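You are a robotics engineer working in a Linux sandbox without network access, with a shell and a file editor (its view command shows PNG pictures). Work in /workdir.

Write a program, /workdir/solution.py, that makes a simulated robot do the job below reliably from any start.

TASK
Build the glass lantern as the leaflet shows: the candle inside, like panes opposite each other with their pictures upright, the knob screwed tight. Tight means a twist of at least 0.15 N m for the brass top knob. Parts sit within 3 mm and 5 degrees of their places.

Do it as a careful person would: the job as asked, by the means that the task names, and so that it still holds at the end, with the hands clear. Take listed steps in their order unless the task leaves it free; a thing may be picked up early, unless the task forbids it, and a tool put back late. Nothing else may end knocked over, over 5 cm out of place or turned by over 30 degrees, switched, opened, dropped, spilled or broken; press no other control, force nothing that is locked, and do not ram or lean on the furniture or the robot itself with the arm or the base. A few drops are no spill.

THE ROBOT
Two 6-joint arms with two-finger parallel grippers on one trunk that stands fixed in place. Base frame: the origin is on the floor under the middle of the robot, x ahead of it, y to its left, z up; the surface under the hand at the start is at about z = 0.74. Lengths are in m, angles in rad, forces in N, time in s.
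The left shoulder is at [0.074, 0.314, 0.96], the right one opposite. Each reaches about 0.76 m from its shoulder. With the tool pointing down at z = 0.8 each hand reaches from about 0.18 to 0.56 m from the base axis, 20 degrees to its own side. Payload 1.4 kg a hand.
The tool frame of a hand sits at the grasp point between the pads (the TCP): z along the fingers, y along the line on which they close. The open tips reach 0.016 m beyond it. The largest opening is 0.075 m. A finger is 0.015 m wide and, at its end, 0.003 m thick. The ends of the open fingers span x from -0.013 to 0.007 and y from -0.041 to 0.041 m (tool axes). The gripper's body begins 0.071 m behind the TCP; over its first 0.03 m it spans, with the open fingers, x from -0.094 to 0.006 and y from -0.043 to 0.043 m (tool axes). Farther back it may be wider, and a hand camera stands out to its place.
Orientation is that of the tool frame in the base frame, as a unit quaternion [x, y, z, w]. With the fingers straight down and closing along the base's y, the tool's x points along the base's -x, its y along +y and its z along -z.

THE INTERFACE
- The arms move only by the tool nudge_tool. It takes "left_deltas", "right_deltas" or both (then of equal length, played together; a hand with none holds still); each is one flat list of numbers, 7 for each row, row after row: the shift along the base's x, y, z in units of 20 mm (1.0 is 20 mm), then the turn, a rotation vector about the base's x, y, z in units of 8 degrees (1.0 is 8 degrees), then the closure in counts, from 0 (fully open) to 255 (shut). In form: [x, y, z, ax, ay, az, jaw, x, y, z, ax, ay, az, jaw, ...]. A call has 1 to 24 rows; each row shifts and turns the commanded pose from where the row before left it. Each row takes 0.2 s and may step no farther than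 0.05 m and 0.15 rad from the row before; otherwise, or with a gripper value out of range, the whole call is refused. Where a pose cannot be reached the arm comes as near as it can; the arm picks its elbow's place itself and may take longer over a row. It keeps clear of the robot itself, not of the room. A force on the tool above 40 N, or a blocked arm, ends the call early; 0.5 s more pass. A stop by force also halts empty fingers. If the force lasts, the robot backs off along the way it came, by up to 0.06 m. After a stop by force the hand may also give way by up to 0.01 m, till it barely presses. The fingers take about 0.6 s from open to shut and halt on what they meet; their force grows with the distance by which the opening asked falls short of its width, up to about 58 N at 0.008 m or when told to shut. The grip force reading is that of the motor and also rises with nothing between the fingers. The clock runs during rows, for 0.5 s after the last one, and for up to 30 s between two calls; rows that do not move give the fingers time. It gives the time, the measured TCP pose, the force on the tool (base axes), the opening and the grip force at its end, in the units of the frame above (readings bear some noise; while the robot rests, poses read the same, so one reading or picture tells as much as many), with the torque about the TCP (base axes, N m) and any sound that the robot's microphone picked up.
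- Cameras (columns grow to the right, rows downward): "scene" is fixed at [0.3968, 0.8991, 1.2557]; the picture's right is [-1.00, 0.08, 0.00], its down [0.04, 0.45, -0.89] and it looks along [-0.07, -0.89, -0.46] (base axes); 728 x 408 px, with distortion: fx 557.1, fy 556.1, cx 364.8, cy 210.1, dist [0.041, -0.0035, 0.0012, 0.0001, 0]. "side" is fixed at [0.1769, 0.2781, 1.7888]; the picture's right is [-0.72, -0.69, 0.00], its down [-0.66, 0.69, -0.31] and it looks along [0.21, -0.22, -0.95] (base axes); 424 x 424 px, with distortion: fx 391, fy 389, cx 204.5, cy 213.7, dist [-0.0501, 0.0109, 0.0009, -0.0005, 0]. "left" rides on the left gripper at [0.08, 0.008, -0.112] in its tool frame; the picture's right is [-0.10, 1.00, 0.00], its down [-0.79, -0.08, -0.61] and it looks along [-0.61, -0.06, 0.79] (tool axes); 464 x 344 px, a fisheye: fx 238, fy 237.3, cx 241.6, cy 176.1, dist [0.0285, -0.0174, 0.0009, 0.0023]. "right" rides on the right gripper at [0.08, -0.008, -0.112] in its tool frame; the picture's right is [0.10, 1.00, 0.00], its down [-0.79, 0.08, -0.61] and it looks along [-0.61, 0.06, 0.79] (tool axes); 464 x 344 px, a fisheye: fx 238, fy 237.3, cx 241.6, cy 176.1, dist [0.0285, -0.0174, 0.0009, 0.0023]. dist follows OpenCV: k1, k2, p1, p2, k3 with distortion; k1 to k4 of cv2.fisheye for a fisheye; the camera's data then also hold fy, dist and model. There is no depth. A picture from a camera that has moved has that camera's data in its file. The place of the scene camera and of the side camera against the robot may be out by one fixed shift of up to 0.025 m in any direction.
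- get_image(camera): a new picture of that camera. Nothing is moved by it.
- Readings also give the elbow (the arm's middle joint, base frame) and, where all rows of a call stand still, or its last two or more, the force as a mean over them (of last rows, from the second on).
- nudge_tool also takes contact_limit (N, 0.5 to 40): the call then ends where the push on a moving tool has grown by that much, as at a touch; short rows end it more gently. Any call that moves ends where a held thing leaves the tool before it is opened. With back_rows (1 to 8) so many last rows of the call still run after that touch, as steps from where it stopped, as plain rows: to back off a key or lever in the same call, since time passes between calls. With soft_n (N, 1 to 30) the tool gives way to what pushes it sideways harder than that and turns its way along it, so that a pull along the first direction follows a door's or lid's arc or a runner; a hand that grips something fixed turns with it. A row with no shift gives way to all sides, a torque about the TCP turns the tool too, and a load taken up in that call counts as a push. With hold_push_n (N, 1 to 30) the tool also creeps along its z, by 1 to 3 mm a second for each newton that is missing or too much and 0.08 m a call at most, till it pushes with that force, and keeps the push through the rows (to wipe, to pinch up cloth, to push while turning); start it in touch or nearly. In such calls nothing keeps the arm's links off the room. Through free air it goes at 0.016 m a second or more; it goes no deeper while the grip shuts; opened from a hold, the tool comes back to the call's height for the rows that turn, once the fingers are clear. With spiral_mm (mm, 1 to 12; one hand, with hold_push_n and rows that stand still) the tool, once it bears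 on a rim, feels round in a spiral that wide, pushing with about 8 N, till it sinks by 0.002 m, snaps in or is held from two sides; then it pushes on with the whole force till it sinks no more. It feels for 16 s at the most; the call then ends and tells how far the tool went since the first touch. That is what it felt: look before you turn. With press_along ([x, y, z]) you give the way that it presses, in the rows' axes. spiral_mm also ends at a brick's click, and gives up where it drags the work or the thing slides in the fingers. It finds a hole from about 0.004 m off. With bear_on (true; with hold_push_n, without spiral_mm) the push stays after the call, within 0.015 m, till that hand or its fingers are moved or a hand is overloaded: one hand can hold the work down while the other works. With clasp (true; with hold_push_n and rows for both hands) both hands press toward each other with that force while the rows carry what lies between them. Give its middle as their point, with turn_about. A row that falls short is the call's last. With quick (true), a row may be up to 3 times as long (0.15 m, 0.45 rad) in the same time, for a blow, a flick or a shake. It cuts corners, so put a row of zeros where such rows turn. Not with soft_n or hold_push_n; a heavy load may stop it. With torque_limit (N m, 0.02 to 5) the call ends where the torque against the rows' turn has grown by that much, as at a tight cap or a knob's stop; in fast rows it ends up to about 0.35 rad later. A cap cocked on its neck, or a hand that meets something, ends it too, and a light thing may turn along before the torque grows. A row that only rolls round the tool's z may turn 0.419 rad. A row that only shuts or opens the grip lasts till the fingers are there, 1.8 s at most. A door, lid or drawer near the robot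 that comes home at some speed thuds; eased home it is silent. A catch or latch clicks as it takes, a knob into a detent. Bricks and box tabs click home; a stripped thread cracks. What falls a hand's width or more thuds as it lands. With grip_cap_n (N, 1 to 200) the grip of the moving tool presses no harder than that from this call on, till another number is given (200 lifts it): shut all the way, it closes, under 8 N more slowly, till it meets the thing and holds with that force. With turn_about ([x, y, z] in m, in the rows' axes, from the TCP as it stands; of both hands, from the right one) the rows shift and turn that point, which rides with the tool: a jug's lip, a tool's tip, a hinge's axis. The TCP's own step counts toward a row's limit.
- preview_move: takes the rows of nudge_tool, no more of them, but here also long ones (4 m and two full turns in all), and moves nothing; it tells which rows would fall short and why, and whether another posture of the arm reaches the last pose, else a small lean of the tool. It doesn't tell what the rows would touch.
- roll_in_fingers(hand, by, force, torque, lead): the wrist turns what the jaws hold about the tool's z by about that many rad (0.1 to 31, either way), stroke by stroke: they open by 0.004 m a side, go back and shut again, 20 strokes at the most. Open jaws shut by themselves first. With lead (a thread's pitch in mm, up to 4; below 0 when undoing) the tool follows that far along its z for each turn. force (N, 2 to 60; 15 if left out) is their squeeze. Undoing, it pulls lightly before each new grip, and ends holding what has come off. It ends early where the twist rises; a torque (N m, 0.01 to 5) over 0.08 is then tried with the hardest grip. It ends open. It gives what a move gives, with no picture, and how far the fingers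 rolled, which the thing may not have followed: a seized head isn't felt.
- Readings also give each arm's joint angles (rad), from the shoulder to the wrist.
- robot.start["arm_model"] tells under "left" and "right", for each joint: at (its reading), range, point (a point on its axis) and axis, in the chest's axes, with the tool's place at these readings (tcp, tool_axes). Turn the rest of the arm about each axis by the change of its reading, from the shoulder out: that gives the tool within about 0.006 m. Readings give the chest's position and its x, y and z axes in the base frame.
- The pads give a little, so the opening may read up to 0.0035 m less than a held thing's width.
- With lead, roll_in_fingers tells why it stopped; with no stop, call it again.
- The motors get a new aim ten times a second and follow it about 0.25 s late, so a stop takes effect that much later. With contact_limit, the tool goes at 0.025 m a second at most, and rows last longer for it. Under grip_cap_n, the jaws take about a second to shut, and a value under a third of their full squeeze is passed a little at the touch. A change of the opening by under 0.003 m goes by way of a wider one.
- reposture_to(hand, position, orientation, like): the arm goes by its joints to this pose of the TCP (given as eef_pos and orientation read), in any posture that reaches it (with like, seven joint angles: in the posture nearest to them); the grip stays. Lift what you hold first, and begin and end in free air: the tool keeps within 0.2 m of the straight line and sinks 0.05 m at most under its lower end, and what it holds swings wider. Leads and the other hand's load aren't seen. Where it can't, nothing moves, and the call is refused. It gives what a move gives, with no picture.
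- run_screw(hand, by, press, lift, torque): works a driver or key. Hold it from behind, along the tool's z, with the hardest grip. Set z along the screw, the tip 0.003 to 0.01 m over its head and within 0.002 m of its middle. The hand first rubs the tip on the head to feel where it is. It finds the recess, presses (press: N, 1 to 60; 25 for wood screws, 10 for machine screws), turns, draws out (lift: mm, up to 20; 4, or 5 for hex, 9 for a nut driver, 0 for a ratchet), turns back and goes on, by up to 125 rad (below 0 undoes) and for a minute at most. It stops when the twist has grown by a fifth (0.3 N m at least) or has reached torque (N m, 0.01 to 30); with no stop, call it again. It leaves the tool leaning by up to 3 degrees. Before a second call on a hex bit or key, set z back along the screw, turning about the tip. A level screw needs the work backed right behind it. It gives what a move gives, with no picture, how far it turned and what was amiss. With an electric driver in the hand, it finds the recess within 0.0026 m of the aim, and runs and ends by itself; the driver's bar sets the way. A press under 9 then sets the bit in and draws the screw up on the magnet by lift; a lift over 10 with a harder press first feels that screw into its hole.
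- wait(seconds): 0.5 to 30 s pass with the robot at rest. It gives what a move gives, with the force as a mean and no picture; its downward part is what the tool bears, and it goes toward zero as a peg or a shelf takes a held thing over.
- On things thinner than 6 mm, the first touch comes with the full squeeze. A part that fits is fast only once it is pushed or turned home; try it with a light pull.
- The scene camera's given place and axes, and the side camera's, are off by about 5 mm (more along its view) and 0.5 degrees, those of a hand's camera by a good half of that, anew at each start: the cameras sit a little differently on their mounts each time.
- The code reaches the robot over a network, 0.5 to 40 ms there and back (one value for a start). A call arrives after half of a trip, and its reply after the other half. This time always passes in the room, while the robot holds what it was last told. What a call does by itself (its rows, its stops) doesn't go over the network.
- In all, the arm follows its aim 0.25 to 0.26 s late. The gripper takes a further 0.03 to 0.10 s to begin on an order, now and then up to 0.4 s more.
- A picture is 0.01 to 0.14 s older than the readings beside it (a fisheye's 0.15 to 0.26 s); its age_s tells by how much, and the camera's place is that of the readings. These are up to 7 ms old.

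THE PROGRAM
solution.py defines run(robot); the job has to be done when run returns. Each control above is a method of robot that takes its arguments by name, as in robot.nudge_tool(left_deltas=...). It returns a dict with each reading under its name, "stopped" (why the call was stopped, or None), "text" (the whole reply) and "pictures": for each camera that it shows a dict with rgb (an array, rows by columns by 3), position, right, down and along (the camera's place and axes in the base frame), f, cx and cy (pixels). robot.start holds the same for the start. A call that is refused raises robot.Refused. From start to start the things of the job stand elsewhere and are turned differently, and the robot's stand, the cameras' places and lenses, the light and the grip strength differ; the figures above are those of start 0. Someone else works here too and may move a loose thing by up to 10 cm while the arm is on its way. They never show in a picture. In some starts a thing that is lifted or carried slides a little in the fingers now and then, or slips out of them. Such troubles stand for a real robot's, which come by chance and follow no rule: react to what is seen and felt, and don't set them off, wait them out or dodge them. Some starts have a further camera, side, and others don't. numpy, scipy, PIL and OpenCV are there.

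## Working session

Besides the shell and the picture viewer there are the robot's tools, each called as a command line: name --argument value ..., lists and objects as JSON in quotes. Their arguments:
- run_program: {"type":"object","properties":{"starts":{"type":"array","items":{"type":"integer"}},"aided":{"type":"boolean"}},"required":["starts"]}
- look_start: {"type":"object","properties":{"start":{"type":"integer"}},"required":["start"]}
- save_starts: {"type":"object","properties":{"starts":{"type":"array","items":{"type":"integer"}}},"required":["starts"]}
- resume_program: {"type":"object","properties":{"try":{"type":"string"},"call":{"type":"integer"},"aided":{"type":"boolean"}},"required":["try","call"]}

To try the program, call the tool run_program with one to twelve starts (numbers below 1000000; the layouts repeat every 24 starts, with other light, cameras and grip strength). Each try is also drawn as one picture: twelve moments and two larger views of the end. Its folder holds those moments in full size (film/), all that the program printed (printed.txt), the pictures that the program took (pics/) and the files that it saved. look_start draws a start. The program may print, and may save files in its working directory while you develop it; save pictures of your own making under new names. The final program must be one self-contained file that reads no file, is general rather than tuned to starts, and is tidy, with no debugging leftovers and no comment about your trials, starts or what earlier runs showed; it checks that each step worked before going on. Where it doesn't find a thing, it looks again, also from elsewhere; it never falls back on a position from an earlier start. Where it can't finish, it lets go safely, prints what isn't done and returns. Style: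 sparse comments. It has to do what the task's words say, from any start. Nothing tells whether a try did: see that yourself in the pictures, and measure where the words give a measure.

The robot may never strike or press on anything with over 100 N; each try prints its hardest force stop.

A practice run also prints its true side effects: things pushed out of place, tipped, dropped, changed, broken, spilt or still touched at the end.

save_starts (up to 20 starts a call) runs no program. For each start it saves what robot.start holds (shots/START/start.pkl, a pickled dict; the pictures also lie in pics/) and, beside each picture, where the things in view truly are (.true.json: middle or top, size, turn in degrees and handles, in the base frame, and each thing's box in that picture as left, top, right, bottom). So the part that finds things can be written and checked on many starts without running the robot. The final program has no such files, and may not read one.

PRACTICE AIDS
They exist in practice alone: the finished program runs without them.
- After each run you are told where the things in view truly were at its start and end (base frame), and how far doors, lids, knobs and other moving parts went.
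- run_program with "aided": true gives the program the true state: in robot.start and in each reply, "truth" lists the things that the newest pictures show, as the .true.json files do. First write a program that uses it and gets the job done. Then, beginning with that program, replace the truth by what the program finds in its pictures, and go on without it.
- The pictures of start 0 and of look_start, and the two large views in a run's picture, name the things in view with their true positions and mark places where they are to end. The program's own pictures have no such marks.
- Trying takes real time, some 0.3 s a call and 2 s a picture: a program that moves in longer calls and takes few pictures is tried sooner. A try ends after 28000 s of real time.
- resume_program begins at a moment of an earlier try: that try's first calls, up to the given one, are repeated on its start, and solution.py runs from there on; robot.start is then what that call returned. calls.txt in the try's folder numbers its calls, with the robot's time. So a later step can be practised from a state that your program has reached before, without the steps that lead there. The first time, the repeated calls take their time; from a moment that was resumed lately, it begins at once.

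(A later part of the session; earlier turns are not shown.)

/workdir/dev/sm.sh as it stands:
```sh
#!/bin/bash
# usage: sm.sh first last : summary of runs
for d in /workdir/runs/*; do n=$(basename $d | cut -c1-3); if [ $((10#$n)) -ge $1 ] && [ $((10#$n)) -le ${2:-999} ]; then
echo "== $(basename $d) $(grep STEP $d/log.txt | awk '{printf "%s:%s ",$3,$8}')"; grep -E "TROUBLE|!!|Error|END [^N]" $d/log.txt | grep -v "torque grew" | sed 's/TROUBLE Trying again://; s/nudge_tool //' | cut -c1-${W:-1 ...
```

```bash
cd /workdir; wc -l src/*.py; dev/sm.sh 36 | cut -c1-220 | head -120
```

```text
   199 src/a_geom.py
   176 src/b_shape.py
   217 src/c_view.py
   160 src/d_arm.py
    63 src/e_calib.py
   158 src/f_find.py
   270 src/g_bench.py
   209 src/h_hands.py
   268 src/i_fit.py
   209 src/j_job.py
  1929 total
== 036_start56 0:52 1:84 2:112 3:147 4:177 5:208 
226  the post keeps moving.
242  the post keeps moving.
256  the post keeps moving.
274 END the post and all steps after it, as the post keeps moving
== 036_start57 0:52 1:86 2:111 3:141 4:176 5:208 6:239 7:271 8:313 9:377 10:428 11:483 12:524 13:568 14:722 
508   !! None | left hand out of reach, approached as far as the arm can: row 18 (row 18: the arm would meet the robot's body; sho
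== 036_start58 0:53 1:88 2:116 3:148 4:178 5:209 6:250 7:279 7:348 8:392 
328  the post has moved.
472  the pane would not go in.
548  the pane would not go in.
622  the pane would not go in.
721 END the pane and all steps after it, as the pane would not go in
== 036_start59 0:51 1:84 2:107 3:141 4:176 5:207 6:240 7:276 8:326 9:366 10:410 11:454 12:505 13:553 14:743 
569   !! stopped in row 8 (right hand): the held thing left the tool; the commanded pose is now the measured one | right joints al
570   !! wait None | 
570  the knob slipped out of the fingers.
== 036_start60 0:50 1:96 2:124 3:153 4:183 5:219 
237  the post keeps moving.
253  the post keeps moving.
267  the post keeps moving.
285 END the post and all steps after it, as the post keeps moving
== 036_start61 0:52 1:89 2:112 3:150 4:182 5:223 6:258 7:298 8:339 9:387 10:433 11:493 12:530 13:560 
697  the knob does not show between the fingers.
728  the knob does not show between the fingers.
787  the knob does not show between the fingers.
819 END the knob and all steps after it, as the knob does not show between the fingers
== 036_start62 0:51 1:86 2:134 3:160 4:189 5:227 6:264 7:313 8:358 9:403 10:447 11:499 12:536 13:574 14:733 
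91  the cup is not where it was.
== 036_start63 0:53 1:126 2:159 3:191 4:228 5:258 6:295 7:328 8:382 9:434 10:483 11:527 11:585 11:621 11:659 
82  the plinth is not where it was.
566  the post has moved.
603  the post has moved.
640  the post has moved.
683 END the roof and all steps after it, as the post has moved
```

```bash
cd /workdir; cat src/h_hands.py
```

```text
# ---------------------------------------------------------------- handling

# Width in the jaws, height of the pads, lowest level for the fingers, the way along which they come and go,
# squeeze, and how far above its seat the part first meets the lantern.
Hold = collections.namedtuple('Hold', 'width height lowest approach force entry')
HOLDS = {
    'plinth': Hold(0.044, 0.02, 0.016, 0.028, 45, 0),
    'cup': Hold(0.052, 0.019, 0.0138, 0.028, 45, 0.012),
    'candle': Hold(0.0404, 0.03, 0.0235, 0.028, 40, 0.0205),
    'post': Hold(0.018, 0.1, 0, 0.042, 45, 0.011),
    'pane': Hold(0.003, 0.093, 0, 0.042, 50, 0.131),
    'roof': Hold(0.04, 0.022, 0.0145, 0.028, 45, 0.011),
    'cowl': Hold(0.056, 0.006, 0.0015, 0.024, 45, 0.026),
    'knob': Hold(0.028, 0.0195, 0.006, 0.024, 40, 0.004),
}
PITCHES = (0, -10, 10, -20, 20, -30, 30, -40, 40, -50, 50)
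ACROSS = (90, -90, 70, -70, 110, -110, 60, -60, 125, -125)  # for parts that lie on their side
WATCHED = ('post', 'pane', 'roof')  # the holding hand's camera shows too little of how these go in
HOVER, LIFT = 0.014, 0.025
FIRM, IN_JAWS = (0.002, 4e-4, 1.5e-4, 0.004, 0.002, 0.004), (0.003, 4e-4, 0.002, 0.005, 0.04, 0.005)
Plan = collections.namedtuple('Plan', 'cost arm grasp lean start end')


def up(height):
    return shift(0, 0, height)


def lifted(T, height):
    """The shift that lifts a thing out of its place: along its axis if it stands, else straight up."""
    return shift(*height * (T[:3, 2] if lean(T) < 0.2 else Z))


def back(T, distance):
    return T @ shift(0, 0, -distance)


def grasps(thing, pitch):
    """Tool poses in the thing's frame, with the jaws closing along its y; a lying part may be taken with the very tips."""
    hold, R, found = HOLDS[thing.name], ry(rad(pitch)) @ DOWN, []
    for pad in (0.008, 0.012) if lean(thing.pose) > 1 else (0.008,):
        p = hold.height * Z - R @ [-0.002, 0, pad]
        fingers = apply(pose(R, p), FINGER_RIND[1])
        lift = max(0, hold.lowest - fingers[abs(fingers[:, 0]) < thing.shape.bounds[1][0] + 0.008, 2].min()) * (pitch in PITCHES)
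        if thing.name == 'pane':  # the fingers have to fit between the posts
            found += [pose(R, p - (0.022 + 0.00085 * pitch) * X)] * (-40 <= pitch <= 0)
        elif lift < 0.01:
            found += [pose(R, p + [0, y, lift]) for y in ((-0.048, 0.048) if thing.shape is PLINTH else (0,))]
    return found


def squared(grip, grasp):
    """The grip without what the jaws rule out: the part can only slide and pitch between them."""
    return inv(grasp) @ twist(untwist(grasp @ grip) * [1, 0, 1, 0, 1, 0])


def rolled(T):
    """A round part's pose, turned about its axis so that its y is level."""
    return T @ pose(rz(np.arctan2(T[2, 1], T[2, 0])))


def jaws_for(thing, gap):
    return min(FULL_OPENING, HOLDS[thing.name].width + gap)


def stance(thing, angle):
    """The thing's pose once the jaws have shut, and the opening to start from; a pane can be tipped towards the robot in its slot."""
    level = rz(heading(thing.pose))
    T = pose(level @ rx(rad(angle) * np.sign(level[0, 1])), thing.pose[:3, 3]) if thing.name == 'pane' else thing.pose
    return T, jaws_for(thing, 0.016 + 0.24 * norm((T - thing.pose)[:3, 2]))


class Hands(Bench):
    """Picking parts up and putting them down, by sight."""

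    def holder(self, thing):
        return next((arm for arm in self.arms if arm.held is thing), None)

    def rise(self, thing):
        """How far the thing has to be lifted to come free."""
        aboard = thing is not self.plinth and abs(apply(inv(self.plinth.pose), thing.middle)[:2]).max() < 0.07
        return max(LIFT, aboard * (HOLDS[thing.name].entry + HOVER))

    def best_turn(self, arm, thing, T, jaw, grasp, rise):
        """The turn of the thing's pose T that suits the grasp best, and its cost."""
        options, hand, approach = [], Hand(jaw), HOLDS[thing.name].approach
        for S in turns(thing.shape.folds):
            tool = T @ S @ grasp
            q = arm.solve(tool)
            slack = leeway(q)
            if slack > 0.02:
                slack = min(slack, leeway(arm.solve(lifted(T, rise) @ tool)), leeway(arm.solve(back(tool, approach))))
            if slack > 0.02:
                options.append((0.02 / slack + 0.05 * abs(q[5]) + 2 * abs(tool[2, 1]), T @ S, tool))
        best = np.inf, None
        for cost, U, tool in sorted(options, key=lambda item: item[0]):
            if cost + 0.2 < best[0] and self.clearance(arm, arm.solve(tool), hand, thing) > 0:
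                gap = min(self.clearance(arm, arm.solve(P), hand, thing) for P in (up(0.01) @ tool, back(tool, approach)))
                if gap > 0.002 and cost + 0.002 / min(gap, 0.01) < best[0]:
                    best = cost + 0.002 / min(gap, 0.01), U
        return best

    def plan(self, thing, goal, rise, pitches=PITCHES, arms=None):
        """The best way for one arm to take the thing from where it is to the goal, or None."""
        best, hull = Plan(np.inf, *[None] * 5), apply(thing.pose, thing.shape.hull)
        sunk = -min(0, hull[:, 2].min() - TABLE, self.boards[1].distance(hull).min())
        angles = (0, 3, 5, 7) if thing.name == 'pane' else (0,)
        ends = [np.eye(4)] + [end_for_end(POST)] * (thing.shape is POST and lean(thing.pose) > 1)
        for angle, pitch, arm, flip in itertools.product(angles, pitches, arms or self.arms, ends):
            cost, (T, jaw) = abs(pitch) / 60 + angle / 30, stance(thing, angle)
            T = rolled(T) if thing.shape.folds > 4 and lean(T) > 0.1 else T @ flip
            for grasp in grasps(thing, pitch) if cost + 0.5 < best.cost else ():
                first, start = self.best_turn(arm, thing, up(sunk) @ T, jaw, grasp, self.rise(thing))
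                if cost + first < best.cost:
                    last, end = self.best_turn(arm, thing, goal, jaws_for(thing, 0.016), grasp, rise)
                    best = min(best, Plan(cost + first + last, arm, grasp, angle, start, end), key=lambda plan: plan.cost)
        return best if best.arm else None

    @staticmethod
    def close_in(arm, tool, distance):
        """Brings the open fingers along their own direction to this pose."""
        arm.settle(back(tool, distance), 0.0015)
        arm.engaged = True
        arm.settle(back(tool, 0.012), 0.0015)
        arm.slide(tool, 0.004)
        arm.settle(tool)

    def pick(self, thing, plan):
        """Takes the thing as planned, unless it turns out to lie otherwise."""
        arm, hold = plan.arm, HOLDS[thing.name]
        flip = end_for_end(thing.shape) if thing.pose[:3, 2] @ plan.start[:3, 2] < 0 else np.eye(4)
        planned = thing.pose = aligned(thing.pose @ flip, plan.start, thing.shape.folds)
        tool, arm.jaw = plan.start @ plan.grasp, stance(thing, plan.lean)[1]
        stations = [back(plan.grasp, d) for d in (0.07, 0.055) if leeway(arm.solve(back(tool, d))) > 0.01][:1]
        stations.append(back(plan.grasp, min(0.03, hold.approach)))
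        if thing.name == 'pane':  # edge on, it would hardly show
            stations = [shift(0, -0.055 * np.sign(planned[0, 1]), 0) @ back(plan.grasp, hold.approach)]
        for station in stations:
            self.travel(arm, stance(thing, plan.lean)[0] @ station)
            if not self.resight(thing, [arm.look()]):
                thing.lose('is not where it was')
            off = untwist(inv(planned) @ thing.pose)
            if norm(off[:3]) > 0.008 or norm(off[3:]) > 0.15:
                return
        start, arm.jaw = stance(thing, plan.lean)
        tool, lift = start @ plan.grasp, lifted(start, self.rise(thing))
        arm.line(tool, lift @ tool, 0.01)
        if thing.name == 'pane':
            self.travel(arm, back(tool, hold.approach))
        self.close_in(arm, tool, hold.approach if thing.name == 'pane' else 0.024)
        arm.set_jaw(0, grip_cap_n=hold.force)
        arm.set_jaw(0)
        if not -0.0045 < arm.opening - hold.width < 0.003 or arm.opening < 4e-4:
            self.let_go(arm, jaws_for(thing, 0.03))
            thing.lose('was missed')
        arm.held, arm.plan, arm.grip, arm.width = thing, plan, squared(inv(arm.tool()) @ start, plan.grasp), arm.opening
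        if not arm.slide(lift @ arm.tool(), 0.005):
            raise Trouble('the %s could not be lifted' % thing.name)
        if thing.name not in WATCHED:
            self.sight_held(arm, [arm.look()], True)

    def sight_held(self, arm, views, fresh=False):
        """Refits the held part; only a clearly better match, with enough of the part in sight, counts as a slip."""
        thing, tool = arm.held, arm.tool()
        last, start, others = tool @ arm.grip, tool @ squared(arm.grip, arm.plan.grasp), self.others(thing)
        fit = Fit(views, thing.shape, start, IN_JAWS if fresh and len(views) > 1 else FIRM, 4, others, last)
        usual, count = (0, 0) if fresh else (arm.sighted.match, arm.sighted.count)
        if not fresh:
            kept = Fit(views, thing.shape, last, FIXED, 1, others)
            fit = fit if fit.match > max(kept.match + 0.06, 0.75 * usual) and fit.count > 0.55 * count else kept
        if fresh or fit.match < 0.85 * usual:
            slips = [(0, 0, 0), (0.004, 0, 0), (-0.004, 0, 0), (0, 0.005, 0), (0, -0.004, 0), (0, 0, 0.07), (0, 0, -0.07)]
            slips += [(x, z, a) for x in (-0.006, 0.006) for z in (0, 0.01) for a in (-0.15, 0, 0.15)] * int(fit.match < 0.4)
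            seeds = [tool @ twist([x, 0, z, 0, a, 0]) @ arm.grip for x, z, a in slips]
            best = max((Fit(views, thing.shape, start, IN_JAWS, 8, others, seed) for seed in seeds), key=lambda fit: fit.match)
            doubt = 0.07 + 0.6 / np.sqrt(best.count + 1) + 0.4 * min(0.2, norm(untwist(inv(start) @ best.pose)[3:]))
            if best.match > max(fit.match + doubt, 0.75 * usual) and best.count > max(0.7 * fit.count, 0.55 * count):
                fit = best
        arm.grip, arm.sighted, thing.pose = inv(tool) @ fit.pose, fit if fresh else arm.sighted, fit.pose
        return fit

    @staticmethod
    def let_go(arm, opening):
        arm.held = None
        arm.set_jaw(opening)
        ways = [back(arm.tool(), distance) for distance in (0.045, 0.037, 0.03, 0.022, 0.01)]
        arm.slide(next((T for T in ways if leeway(arm.solve(T)) > 0.01), ways[-1]), 0.008)
        arm.engaged = False

    def disengage(self):
        """Takes each hand that holds nothing off whatever its fingers are around."""
        for arm in self.arms:
            if arm.engaged and not arm.held:
                self.let_go(arm, min(FULL_OPENING, arm.opening + 0.014))

    def set_down(self, arm, goal):
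        """Puts the held part down on a level surface."""
        thing = arm.held
        self.travel(arm, up(LIFT) @ goal @ inv(arm.grip))
        self.sight_held(arm, [arm.look()], thing.name in WATCHED)
        tool = goal @ inv(arm.grip)
        arm.slide(up(0.008) @ tool)
        arm.settle(up(0.008) @ tool)
        arm.slide(up(-0.003) @ tool, 0.003)
        self.let_go(arm, jaws_for(thing, 0.012))
        thing.pose = goal
        if not self.resight(thing, [arm.look()]):
            thing.lose('is not where it was put')
```

```bash
cd /workdir; cat src/g_bench.py src/f_find.py
```

```text
# ---------------------------------------------------------------- the bench

# Hand poses: the arm's inward swing, radius, height, and the hand's inward turn, outward tilt and roll (degrees).
SURVEY = [(-25, 0.28, 0.97, 0, -10, 0), (-15, 0.44, 0.96, 0, 20, 0), (0, 0.36, 0.96, 50, 0, 0), (15, 0.44, 0.96, 0, 20, 0),
          (20, 0.26, 0.97, 0, -10, 0), (42, 0.46, 0.96, 0, 25, 0), (45, 0.4, 0.96, -60, 10, -20), (50, 0.36, 0.96, 40, -10, 20)]
PARKED = (-45, 0.2, 0.98, 0, 0, 0)
RACK_ROW = (-0.096, -0.032, 0.032, 0.096)


def spot(arm, swing, radius, height, turn, tilt, roll):
    a = -arm.side * rad(swing)
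    R = rz(a - arm.side * rad(turn)) @ ry(-rad(tilt)) @ rx(arm.side * rad(roll)) @ DOWN
    return pose(R, [0.06 + radius * np.cos(a), 0.3 * arm.side + radius * np.sin(a), height])


def fixture(name, *bodies):
    shape = Shape(None, 1)
    shape.solids = [Solid(points) for points in bodies]
    return Thing(name, shape, np.eye(4))


class Hand:
    """Points that stand for a hand and what it holds, each with the room that it needs."""

    def __init__(self, jaw, shape=None, grip=None):
        fine = [FINGER_RIND[s] + s * jaw / 2 * Y for s in (-1, 1)] + ([apply(grip, shape.rind)] if shape else [])
        self.points = np.vstack(fine + [HAND_RIND])
        self.room = np.r_[np.zeros(sum(map(len, fine))), np.full(len(HAND_RIND), 0.005), np.full(4, 0.05)]


class Bench:
    """Both arms, what they know of the things on the table, and their ways among them."""

    def __init__(self, robot):
        self.robot, self.random = robot, np.random.default_rng(0)
        self.left, self.right = self.arms = Arm(robot, 'left'), Arm(robot, 'right')
        self.left.other, self.right.other = self.right, self.left
        self.calibration, self.surveyed, self.placed = None, False, False
        self.things, self.boards = [], []
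        self.fixtures = [fixture('trunk', corners((-0.3, -0.425, 0.79), (0.155, 0.425, 0.85)), corners((-0.2, -0.1, 0.8), (0.1, 0.1, 1.5)))]

    # ---- moving

    def limbs(self, arm, q):
        joints = apply(arm.frame, chain(arm.side, q + arm.errors[:6])[0])
        return np.array([joints[2] + t * (joints[3] - joints[2]) for t in (0.5, 0.75, 1)] + [joints[4]])

    def clearance(self, arm, q, hand, skip=None, alone=True):
        """The least gap, up to 3 cm, between the arm at these joint readings and anything else; alone, the other arm is parked."""
        points = np.vstack([apply(arm.tool(q), hand.points), self.limbs(arm, q)])
        joints, _, tool = chain(arm.side, q)
        own = norm(np.linspace(joints[1], joints[2], 12) - apply(tool, CAMERA.centre), axis=1).min() - 0.066
        least = min(0.03, own, (points[:, 2] - hand.room).min() - TABLE)
        low, high = points[:-4].min(0) - 0.04, points[:-4].max(0) + 0.04
        for thing in self.things + self.boards + self.fixtures:
            box = apply(thing.pose, thing.shape.hull)
            if thing not in (skip, arm.held) and (box.min(0) < high).all() and (box.max(0) > low).all():
                least = min(least, (thing.distance(points) - hand.room).min())
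        other = arm.other
        if not alone and norm(other.tool()[:3, 3] - (low + high) / 2) < 0.5:
            bulk = np.vstack([self.limbs(other, other.q), apply(other.tool(), np.array([[-0.05, 0, -0.11], [0.06, 0, -0.12], [0, 0, -0.03]]))])
            least = min(least, (norm(points[:, None] - bulk, axis=2).min(1) - hand.room).min() - 0.07)
        return least

    @staticmethod
    def steps(arm, a, b, stride):
        A, M, B = (chain(arm.side, q)[2] for q in (a, (a + b) / 2, b))
        length = norm((A - M)[:3, 3]) + norm((B - M)[:3, 3])
        count = int(max(length / stride, norm(b - a) / (3 * stride))) + 1
        return [a + (b - a) * (k + 1) / count for k in range(count)]

    def route(self, arm, goal):
        """Joint readings to pass through so that nothing is touched."""
        hand = Hand(max(arm.opening, arm.jaw), arm.held and arm.held.shape, arm.grip)
        ends = [(q, self.clearance(arm, q, hand, alone=False) - 0.002) for q in (arm.q, goal)]

        def clear(q):
            return self.clearance(arm, q, hand, alone=False) > min([0.02] + [gap + 0.04 * max(0, norm(q - end) - 0.04) for end, gap in ends])

        def free(a, b):
            steps = self.steps(arm, a, b, 0.012)
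            return all(clear(steps[k]) for k in self.random.permutation(len(steps)))

        if free(arm.q, goal):
            return [goal]
        trees = [[arm.q]], [[goal]]
        for k in range(600):
            own, other = trees[k % 2], trees[1 - k % 2]
            centre = arm.q + (goal - arm.q) * self.random.uniform() if k % 3 else own[0][0]
            q = np.clip(centre + self.random.normal(0, 0.12 + k / 1200, 6) - [0, 0.08, 0.08, -0.1, 0, 0], LOWEST + [0.05, 0.05, 0.25, 0.05, 0.05, 0.05], HIGHEST - 0.05)
            nearest = min(own, key=lambda way: norm(way[-1] - q))
            if clear(q) and free(nearest[-1], q):
                own.append(nearest + [q])
                for way in sorted(other, key=lambda way: norm(way[-1] - q))[:2]:
                    if free(q, way[-1]):
                        way = (own[-1] + way[::-1])[::-1 if k % 2 else 1]
                        for i in range(len(way) - 2, 0, -1):
                            way = way[:i] + way[i + 1:] if free(way[i - 1], way[i + 1]) else way
                        return way[1:]
        raise Trouble('no free way for the %s arm' % arm.name)

    def travel(self, arm, T, alone=True):
        goal = arm.solve(T)
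        if leeway(goal) < -0.03:
            raise Trouble('out of reach for the %s arm' % arm.name)
        if alone and not arm.other.parked:
            self.park(arm.other)
        arm.parked, way = False, [arm.q] + self.route(arm, goal)
        path = []
        for a, b in zip(way, way[1:]):
            path += self.steps(arm, a, b, 0.02 if arm.held else 0.035) + [b]
        if not arm.follow(path):
            raise Trouble('the %s arm was stopped on its way' % arm.name)

    def park(self, arm):
        self.travel(arm, spot(arm, *PARKED), alone=False)
        arm.parked = True

    # ---- looking

    def others(self, thing):
        return [other for other in self.things + self.boards[:1] if other is not thing and norm(other.middle - thing.middle) < 0.3]

    def slabs(self):
        """The flat things on which a part may lie."""
        return self.boards + [thing for thing in (self.plinth, self.roof) if thing.seat is None]

    def viewpoints(self, arm, things, distances, rises, worth=lambda way: 1):
        """Hand poses from which the things show well, the best first; worth rates the direction towards the camera."""
        centre, found = np.mean([thing.middle for thing in things], 0), []
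        homeward = np.arctan2(0.3 * arm.side - centre[1], 0.06 - centre[0])
        marks = [(apply(thing.pose, thing.shape.rind[::len(thing.shape.rind) // 25]), self.others(thing)) for thing in things]
        for swing, rise, distance in itertools.product(rad(np.arange(-90, 91, 18)), rad(rises), distances):
            way = rz(homeward + swing) @ ry(-rise) @ X
            eye, shown = centre + distance * way, None
            for roll in rad([0, -45, 45, -90, 90]):
                R = rot(roll * way) @ rz(homeward + swing + np.pi) @ ry(rise - rad(73)) @ DOWN
                T = pose(R, eye - R @ arm.mount[:3, 3])
                q = arm.solve(T)
                if leeway(q) > 0.05:
                    shown = shown or [~hidden(points, eye, others) for points, others in marks]
                    view = arm.foresee(q)
                    seen = [(view.sees(points) & free).mean() for (points, _), free in zip(marks, shown)]
                    found.append(((min(seen) + np.mean(seen)) * worth(way) / np.sqrt(distance) - abs(roll) / 30, T))
        hand = Hand(FULL_OPENING, arm.held and arm.held.shape, arm.grip)
        return (T for _, T in sorted(found, key=lambda item: -item[0]) if self.clearance(arm, arm.solve(T), hand) > 0.02)

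    def look_at(self, arm, things, distance, count):
        """Pictures of the things from different sides."""
        views, tried, arm.jaw = [], [], arm.jaw if arm.held else FULL_OPENING
        for T in self.viewpoints(arm, things, (distance, 1.2 * distance), (40, 55, 70), lambda way: 1 + way[2] / 2):
            if all(norm((T @ arm.mount)[:3, 3] - eye) > 0.3 * distance for eye in tried):
                tried.append((T @ arm.mount)[:3, 3])
                with contextlib.suppress(Trouble):
                    self.travel(arm, T)
                    views.append(arm.look())
                if len(views) == count or len(tried) > count + 3:
                    break
        return views

    def nearest_arm(self, thing):
        return min((arm for arm in self.arms if not arm.held), key=lambda arm: norm(arm.middle - thing.middle))

    def resight(self, thing, views, half=0.008):
        """Refits a loose thing near its known place; tells whether it is there."""
        shape, others = thing.shape, self.others(thing)
        starts = [levelled(thing.pose) if lean(thing.pose) < 0.08 and shape not in PANES else thing.pose]
        starts += resting(shape, thing.middle, self.slabs()) if shape.folds > 4 and len(views) > 1 else []
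        fit = search(views, shape, starts, half, None, others) if views else None
        if not fit or fit.score < 0.25:
            return False
        found = wick_up(views, fit.pose) if shape is CANDLE and lean(fit.pose) > 1 and len(views) > 1 else fit.pose
        thing.pose, thing.lost = aligned(found, thing.pose, shape.folds), False
        return True

    def inspect(self, thing):
        return self.resight(thing, self.look_at(self.nearest_arm(thing), [thing], 0.13 + 0.5 * norm(np.ptp(thing.shape.hull, axis=0)), 2))

    def sweep(self, arm):
        """Pictures of the arm's side of the table, from new places each time."""
        jitter, views, arm.jaw, arm.swept = arm.swept, [], FULL_OPENING, True
        for place in SURVEY:
            T = spot(arm, *place + jitter * self.random.uniform(-1, 1, 6) * [8, 0.02, 0, 10, 0, 0])
            if self.clearance(arm, arm.solve(T), Hand(FULL_OPENING)) > 0.02 and leeway(arm.solve(T)) > -0.03:
                with contextlib.suppress(Trouble):
                    self.travel(arm, T)
                    views.append(arm.look())
        return views

    def locate(self, thing, views):
        """Searches the views for a thing that may lie anywhere; tells whether something like it shows."""
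        others = [other for other in self.things if other is not thing and not other.lost]
        fit = find_part(views, thing.shape, others, self.slabs(), self.depth)
        if fit and fit.score > 0.15:
            thing.pose = fit.pose
        return bool(fit and fit.score > 0.15)

    def refit_boards(self, views):
        """Follows the boards, and with the rack what stands in it."""
        for board in self.boards:
            near = showing(views, board.shape, board.pose, 4, least=0.3)
            fit = near and search(near, board.shape, [board.pose], 0.11, [0.01, 0.01, 0.001, 0.003, 0.003, 0.1])
            if fit and fit.score > 0.3:
                for thing in self.posts + self.panes:
                    if thing.seat is None and lean(thing.pose) < 0.2 and board.distance(thing.pose[:3, 3]) < 0.002:
                        thing.pose = fit.pose @ inv(board.pose) @ thing.pose
                board.pose = fit.pose

    def find(self, thing):
        """Looks for a lost thing: near its last place first, then all over the table."""
        views = self.look_at(self.nearest_arm(thing), [thing], 0.27, 3)
        for arm in [None] + [arm for arm in self.arms if not arm.held] * 2:
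            views += self.sweep(arm) if arm else []
            self.refit_boards(views)
            if self.resight(thing, showing(views, thing.shape, thing.pose, 3, self.others(thing), 0.3)) and self.inspect(thing):
                return
            if self.locate(thing, views) and self.inspect(thing):
                return
        thing.lose('cannot be found')

    def calibrate(self, views):
        """Finds the plinth and the roof, and from their sightings the errors of both arms."""
        self.calibration, self.plinth, self.roof, sightings = Calibration(self.arms), Thing('plinth', PLINTH), Thing('roof', ROOF), []
        for arm in self.arms:
            own = [view for view in views if view.arm is arm]
            arm.find_fingers(own[:5])
            arm.tint = table_tint(own)
            for place in blobs(own, 'dark', TABLE + 0.024, 0.14, 3):
                for view in showing(own, PLINTH, shift(*place[:2], TABLE), 5, least=0.7):
                    fits = [(sight_slab(view, thing.shape, place, 0.04), thing) for thing in (self.plinth, self.roof)]
                    fit, thing = max(fits, key=lambda item: item[0].match)
                    if fit.match > 0.78 and fit.count > 200:
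                        sightings.append((view, thing, fit))
        for view, thing, fit in sorted(sightings, key=lambda item: (item[1] is self.roof, -item[2].match)):
            if thing.pose is None or norm((fit.pose - thing.pose)[:3, 3]) < 0.1:
                self.calibration.add(view, thing, fit)
        for view in views:
            view.place()
        if self.plinth.pose is None or self.roof.pose is None:
            raise Trouble('the plinth or the roof does not show')

    def survey(self):
        """Looks over the table with both hands and finds all parts."""
        views = self.sweep(self.left) + self.sweep(self.right)
        self.calibrate(views)
        self.boards = [Thing(name, shape, fit.pose) for name, shape, fit in zip(('rack', 'board'), (RACK, BOARD), find_boards(views))]
        rack = self.boards[0].pose
        self.posts = [Thing('post', POST, rack @ shift(x, -0.08, 0.018)) for x in RACK_ROW]
        self.panes = [Thing('pane', PANES[0], rack @ pose(ry(0.05) @ rz(np.pi / 2), [x, 0.04, 0.006])) for x in RACK_ROW]
        self.things = [self.plinth, self.roof] + self.posts + self.panes
        oranges = []
        for pane in self.panes:
            near = showing(views, pane.shape, pane.pose, 3, self.others(pane), 0.2)
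            oranges.append(np.subtract(*[filling(near, shape, pane.pose, others=self.others(pane))[0] for shape in PANES]))
        for k in np.argsort(oranges)[:2]:
            self.panes[k].shape = PANES[1]
        x, y = rack[0, 3], rack[1, 3] - 0.3
        self.depth = x - 0.21, x + 0.24
        wedge = [(x + dx, y + dy, z) for dx, z in ((0.19, TABLE), (0.39, TABLE), (0.39, 1.01)) for dy in (-0.25, 0.25)]
        self.fixtures[1:] = [fixture('leaflet', wedge)]
        small = [Thing(*kind, shift(x, y, TABLE)) for kind in (('cup', CUP), ('candle', CANDLE), ('cowl', COWL), ('knob', KNOB))]
        self.cup, self.candle, self.cowl, self.knob = small
        for thing in small:
            thing.lost = not self.locate(thing, views)
            self.things.append(thing)
        for thing in sorted(small, key=lambda thing: thing.middle[1]):
            thing.lost = thing.lost or not self.inspect(thing)
        self.surveyed = True


# ---------------------------------------------------------------- finding things

class Thing:
    def __init__(self, name, shape, T=None):
        self.name, self.shape, self.pose = name, shape, T
        self.mark = self.seat = None
        self.play, self.lost, self.done = np.eye(4), False, False

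    def lose(self, how):
        self.seat, self.play, self.lost, self.done = None, np.eye(4), True, False
        raise Trouble('the %s %s' % (self.name, how))

    @property
    def middle(self):
        return apply(self.pose, self.shape.middle)

    def distance(self, points):
        local = apply(inv(self.pose), np.atleast_2d(points))
        return np.min([solid.distance(local) for solid in self.shape.solids], 0)


def grid(half, step):
    line = np.arange(-round(half / step), round(half / step) + 1) * step
    return np.array(list(itertools.product(line, line, [0])))


def blobs(views, colour, height, size, count, depth=(0.15, 0.75)):
    """The places on a level plane where the views show the most distinct patches of this colour and size."""
    xs, ys = np.arange(*depth, 0.005), np.arange(-0.72, 0.7, 0.005)
    cells = np.stack(np.meshgrid(xs, ys, [height], indexing='ij'), -1).reshape(len(xs), len(ys), 3)
    total, weight = np.zeros((2, len(xs), len(ys)))
    for view in views:
        seen = view.sees(cells.reshape(-1, 3)).reshape(total.shape) / (0.3 + norm(cells - view.eye, axis=2)) ** 4
        total += seen * view.sample(view.mask(colour), view.project(cells))
        weight += seen
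    inner, outer = (cv2.GaussianBlur(total, (0, 0), s) / (cv2.GaussianBlur(weight, (0, 0), s) + 1) for s in (60 * size, 160 * size))
    contrast = inner - outer
    peaks = np.argwhere((contrast >= cv2.dilate(contrast, np.ones((5, 5)))) & (contrast > 0.04))
    return [cells[i, j] for i, j in sorted(peaks, key=lambda p: -contrast[tuple(p)])[:count]]


def filling(views, shape, T, shifts=np.zeros((1, 3)), others=()):
    """How well the shape's colour fills it in all views; middling where none of them tells."""
    scores, shown = np.moveaxis([view.fill(shape, T, shifts, others) for view in views], 1, 0)
    return ((scores * shown).sum(0) + 0.04) / (shown.sum(0) + 0.1)


def showing(views, shape, T, count, others=(), least=0.5):
    """The views that show the shape best."""
    shown = [view.fill(shape, T, np.zeros((1, 3)), others)[1][0] for view in views]
    order = np.argsort([-part ** 2 / norm(view.eye - T[:3, 3]) for part, view in zip(shown, views)])
    return [views[i] for i in order[:count] if shown[i] > least]


def rest_spread(shape, T):
    """How closely a resting part's pose is known beforehand; panes lean in their slots."""
    if lean(T) < 0.08:
        return [0.004, 0.004, 2e-4, 0.03 if shape in PANES else 0.006, 0.006, 0.05]
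    return [0.004, 0.004, 0.002, 0.03, 0.03, 0.05]


def search(views, shape, guesses, half, spread, others=()):
    """The best fit among some guesses, each of which may be off sideways by up to half; upright is likelier than lying."""
    found = []
    for T in guesses:
        for shifts in (grid(half, half / 4), grid(half / 4, half / 8)):
            scores = filling(views, shape, T, shifts, others) - 0.01 * norm(shifts, axis=1) / half
            T = shift(*shifts[scores.argmax()]) @ T
        found.append((scores.max(), T))
    stances = collections.defaultdict(list)
    for _, T in sorted(found, key=lambda item: -item[0]):
        stances[np.searchsorted([0.08, 1], lean(T))].append(T)
    fits = [Fit(views, shape, T, spread or rest_spread(shape, T), 8, others) for kind in stances.values() for T in kind[:2]]
    for fit in fits:
        fit.fill = filling(views, shape, fit.pose, others=others)[0]
        fit.score = fit.match * max(fit.fill, 0) * (1 - 0.1 * lean(fit.pose))
    return max(fits, key=lambda fit: fit.score)


def yaws(place, foot):
    return [pose(rz(a), [*place[:2], foot]) for a in np.arange(6) * np.pi / 12]


def lying(shape):
    return pose(ry(np.pi / 2), shape.bounds[1][0] * Z) @ shift(*-shape.middle)


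def end_for_end(shape):
    return pose(rx(np.pi), 2 * shape.middle)


def resting(shape, place, slabs):
    """The ways in which a part may rest at a place: on the table, on a slab, across its edge or on its side."""
    if shape in (PLINTH, ROOF):
        return yaws(place, TABLE + 0.012 * (shape is ROOF))
    height, foot = shape.bounds[1][2], shape.hull[shape.hull[:, 2] < 1e-4, 0].max()
    levels, found = {TABLE: 1}, []  # with the room that each leaves around the place
    for slab in sorted(slabs, key=lambda slab: slab.pose[2, 3]):
        local, half = apply(inv(slab.pose), place)[:2], slab.shape.solids[0].points.max(0)
        beyond, top, floor = abs(local) - half[:2], slab.pose[2, 3] + half[2], max(levels, key=levels.get)
        gap = norm(beyond.clip(0)) + min(beyond.max(), 0)
        if shape.folds > 4 and -0.008 < gap < foot + 0.012:
            way = np.sign(local) * (beyond.clip(0) if gap > 0 else beyond == beyond.max())
            tilt = np.arcsin(np.clip((top - floor) / (foot + np.clip(gap - 0.15 * height, 0, foot)), 0, 0.7))
            R = rz(heading(slab.pose) + np.arctan2(way[1], way[0])) @ ry(tilt)
            found.append(pose(R, [*(place - R[:, 2] * height / 2)[:2], floor + foot * np.sin(tilt)]))
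        levels = {**{z: min(room, gap) for z, room in levels.items()}, top: foot - gap}
    for z, room in levels.items():
        level = shift(*place[:2], z)
        found += [level] * int(shape.folds > 4 and room > foot - 0.012)
        if shape in (KNOB, CANDLE, POST) and room > min(0, max(levels.values()) - 1e-6):
            found += [level @ S @ lying(shape) for S in turns(12 if shape is KNOB else 24)[:12]]
    return found


def wick_up(views, T):
    """A lying candle's pose, or the same end for end, whichever has the thin line of the wick at its top."""
    def wick_shows(U):
        wick, total = np.outer(np.linspace(0.0385, 0.0415, 4), Z), 0
        for view in views:
            seen = view.sees(apply(U, wick)) & CANDLE.unhidden(wick, apply(inv(U), view.eye))
            lines = [cv2.morphologyEx(view.rgb[..., 1], kind, np.ones((5, 5))) for kind in (cv2.MORPH_BLACKHAT, cv2.MORPH_TOPHAT)]
            lines = cv2.dilate(np.maximum(*lines), np.ones((3, 3)))
            total += (view.sample(lines, view.project(apply(U, wick))[None])[0] * seen).sum()
        return total

    return max((T, T @ end_for_end(CANDLE)), key=wick_shows)


def sight_slab(view, shape, place, half):
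    """The plinth or the roof near a place, in a view whose pose is known only roughly."""
    return search([view], shape, resting(shape, place, ()), half, [0.02] * 3 + [0.1] * 3)


def find_part(views, shape, others, slabs, depth):
    """The best fit of a part anywhere on the table, or None."""
    size, fits = max(0.025, 2 * shape.bounds[1][0]), []
    places = blobs(views, shape.colour, TABLE + 0.02, size, 12, depth) * (shape not in PANES)
    for place in [p for p in places if all(thing.distance(p) > 0.004 for thing in others)][:4]:
        near = showing(views, shape, shift(*place[:2], TABLE + 0.006), 4, others)
        if near:
            spread = [0.004, 0.004, 0.002, 0.1, 0.1, 0.1] if shape is ROOF else None
            fits.append(search(near, shape, resting(shape, place, slabs), 0.01 + 0.05 * np.ptp(shape.hull, axis=0).max(), spread, others))
            if fits[-1].score > 0.45:
                break
    return max(fits, key=lambda fit: fit.score, default=None)


def find_boards(views):
    """The rack on the left and the plain board on the right."""
    found = []
    for shape, place in zip((RACK, BOARD), sorted(blobs(views, 'board', TABLE + 0.015, 0.25, 2), key=lambda p: -p[1])):
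        T = shift(*place[:2], TABLE)
        near = showing(views, shape, T, 5, least=0.3)
        found.append(search(near, shape, [T @ pose(rz(a)) for a in rad([-6, 0, 6])], 0.06, [0.01, 0.01, 0.002, 0.003, 0.003, 0.05]))
    return found
```

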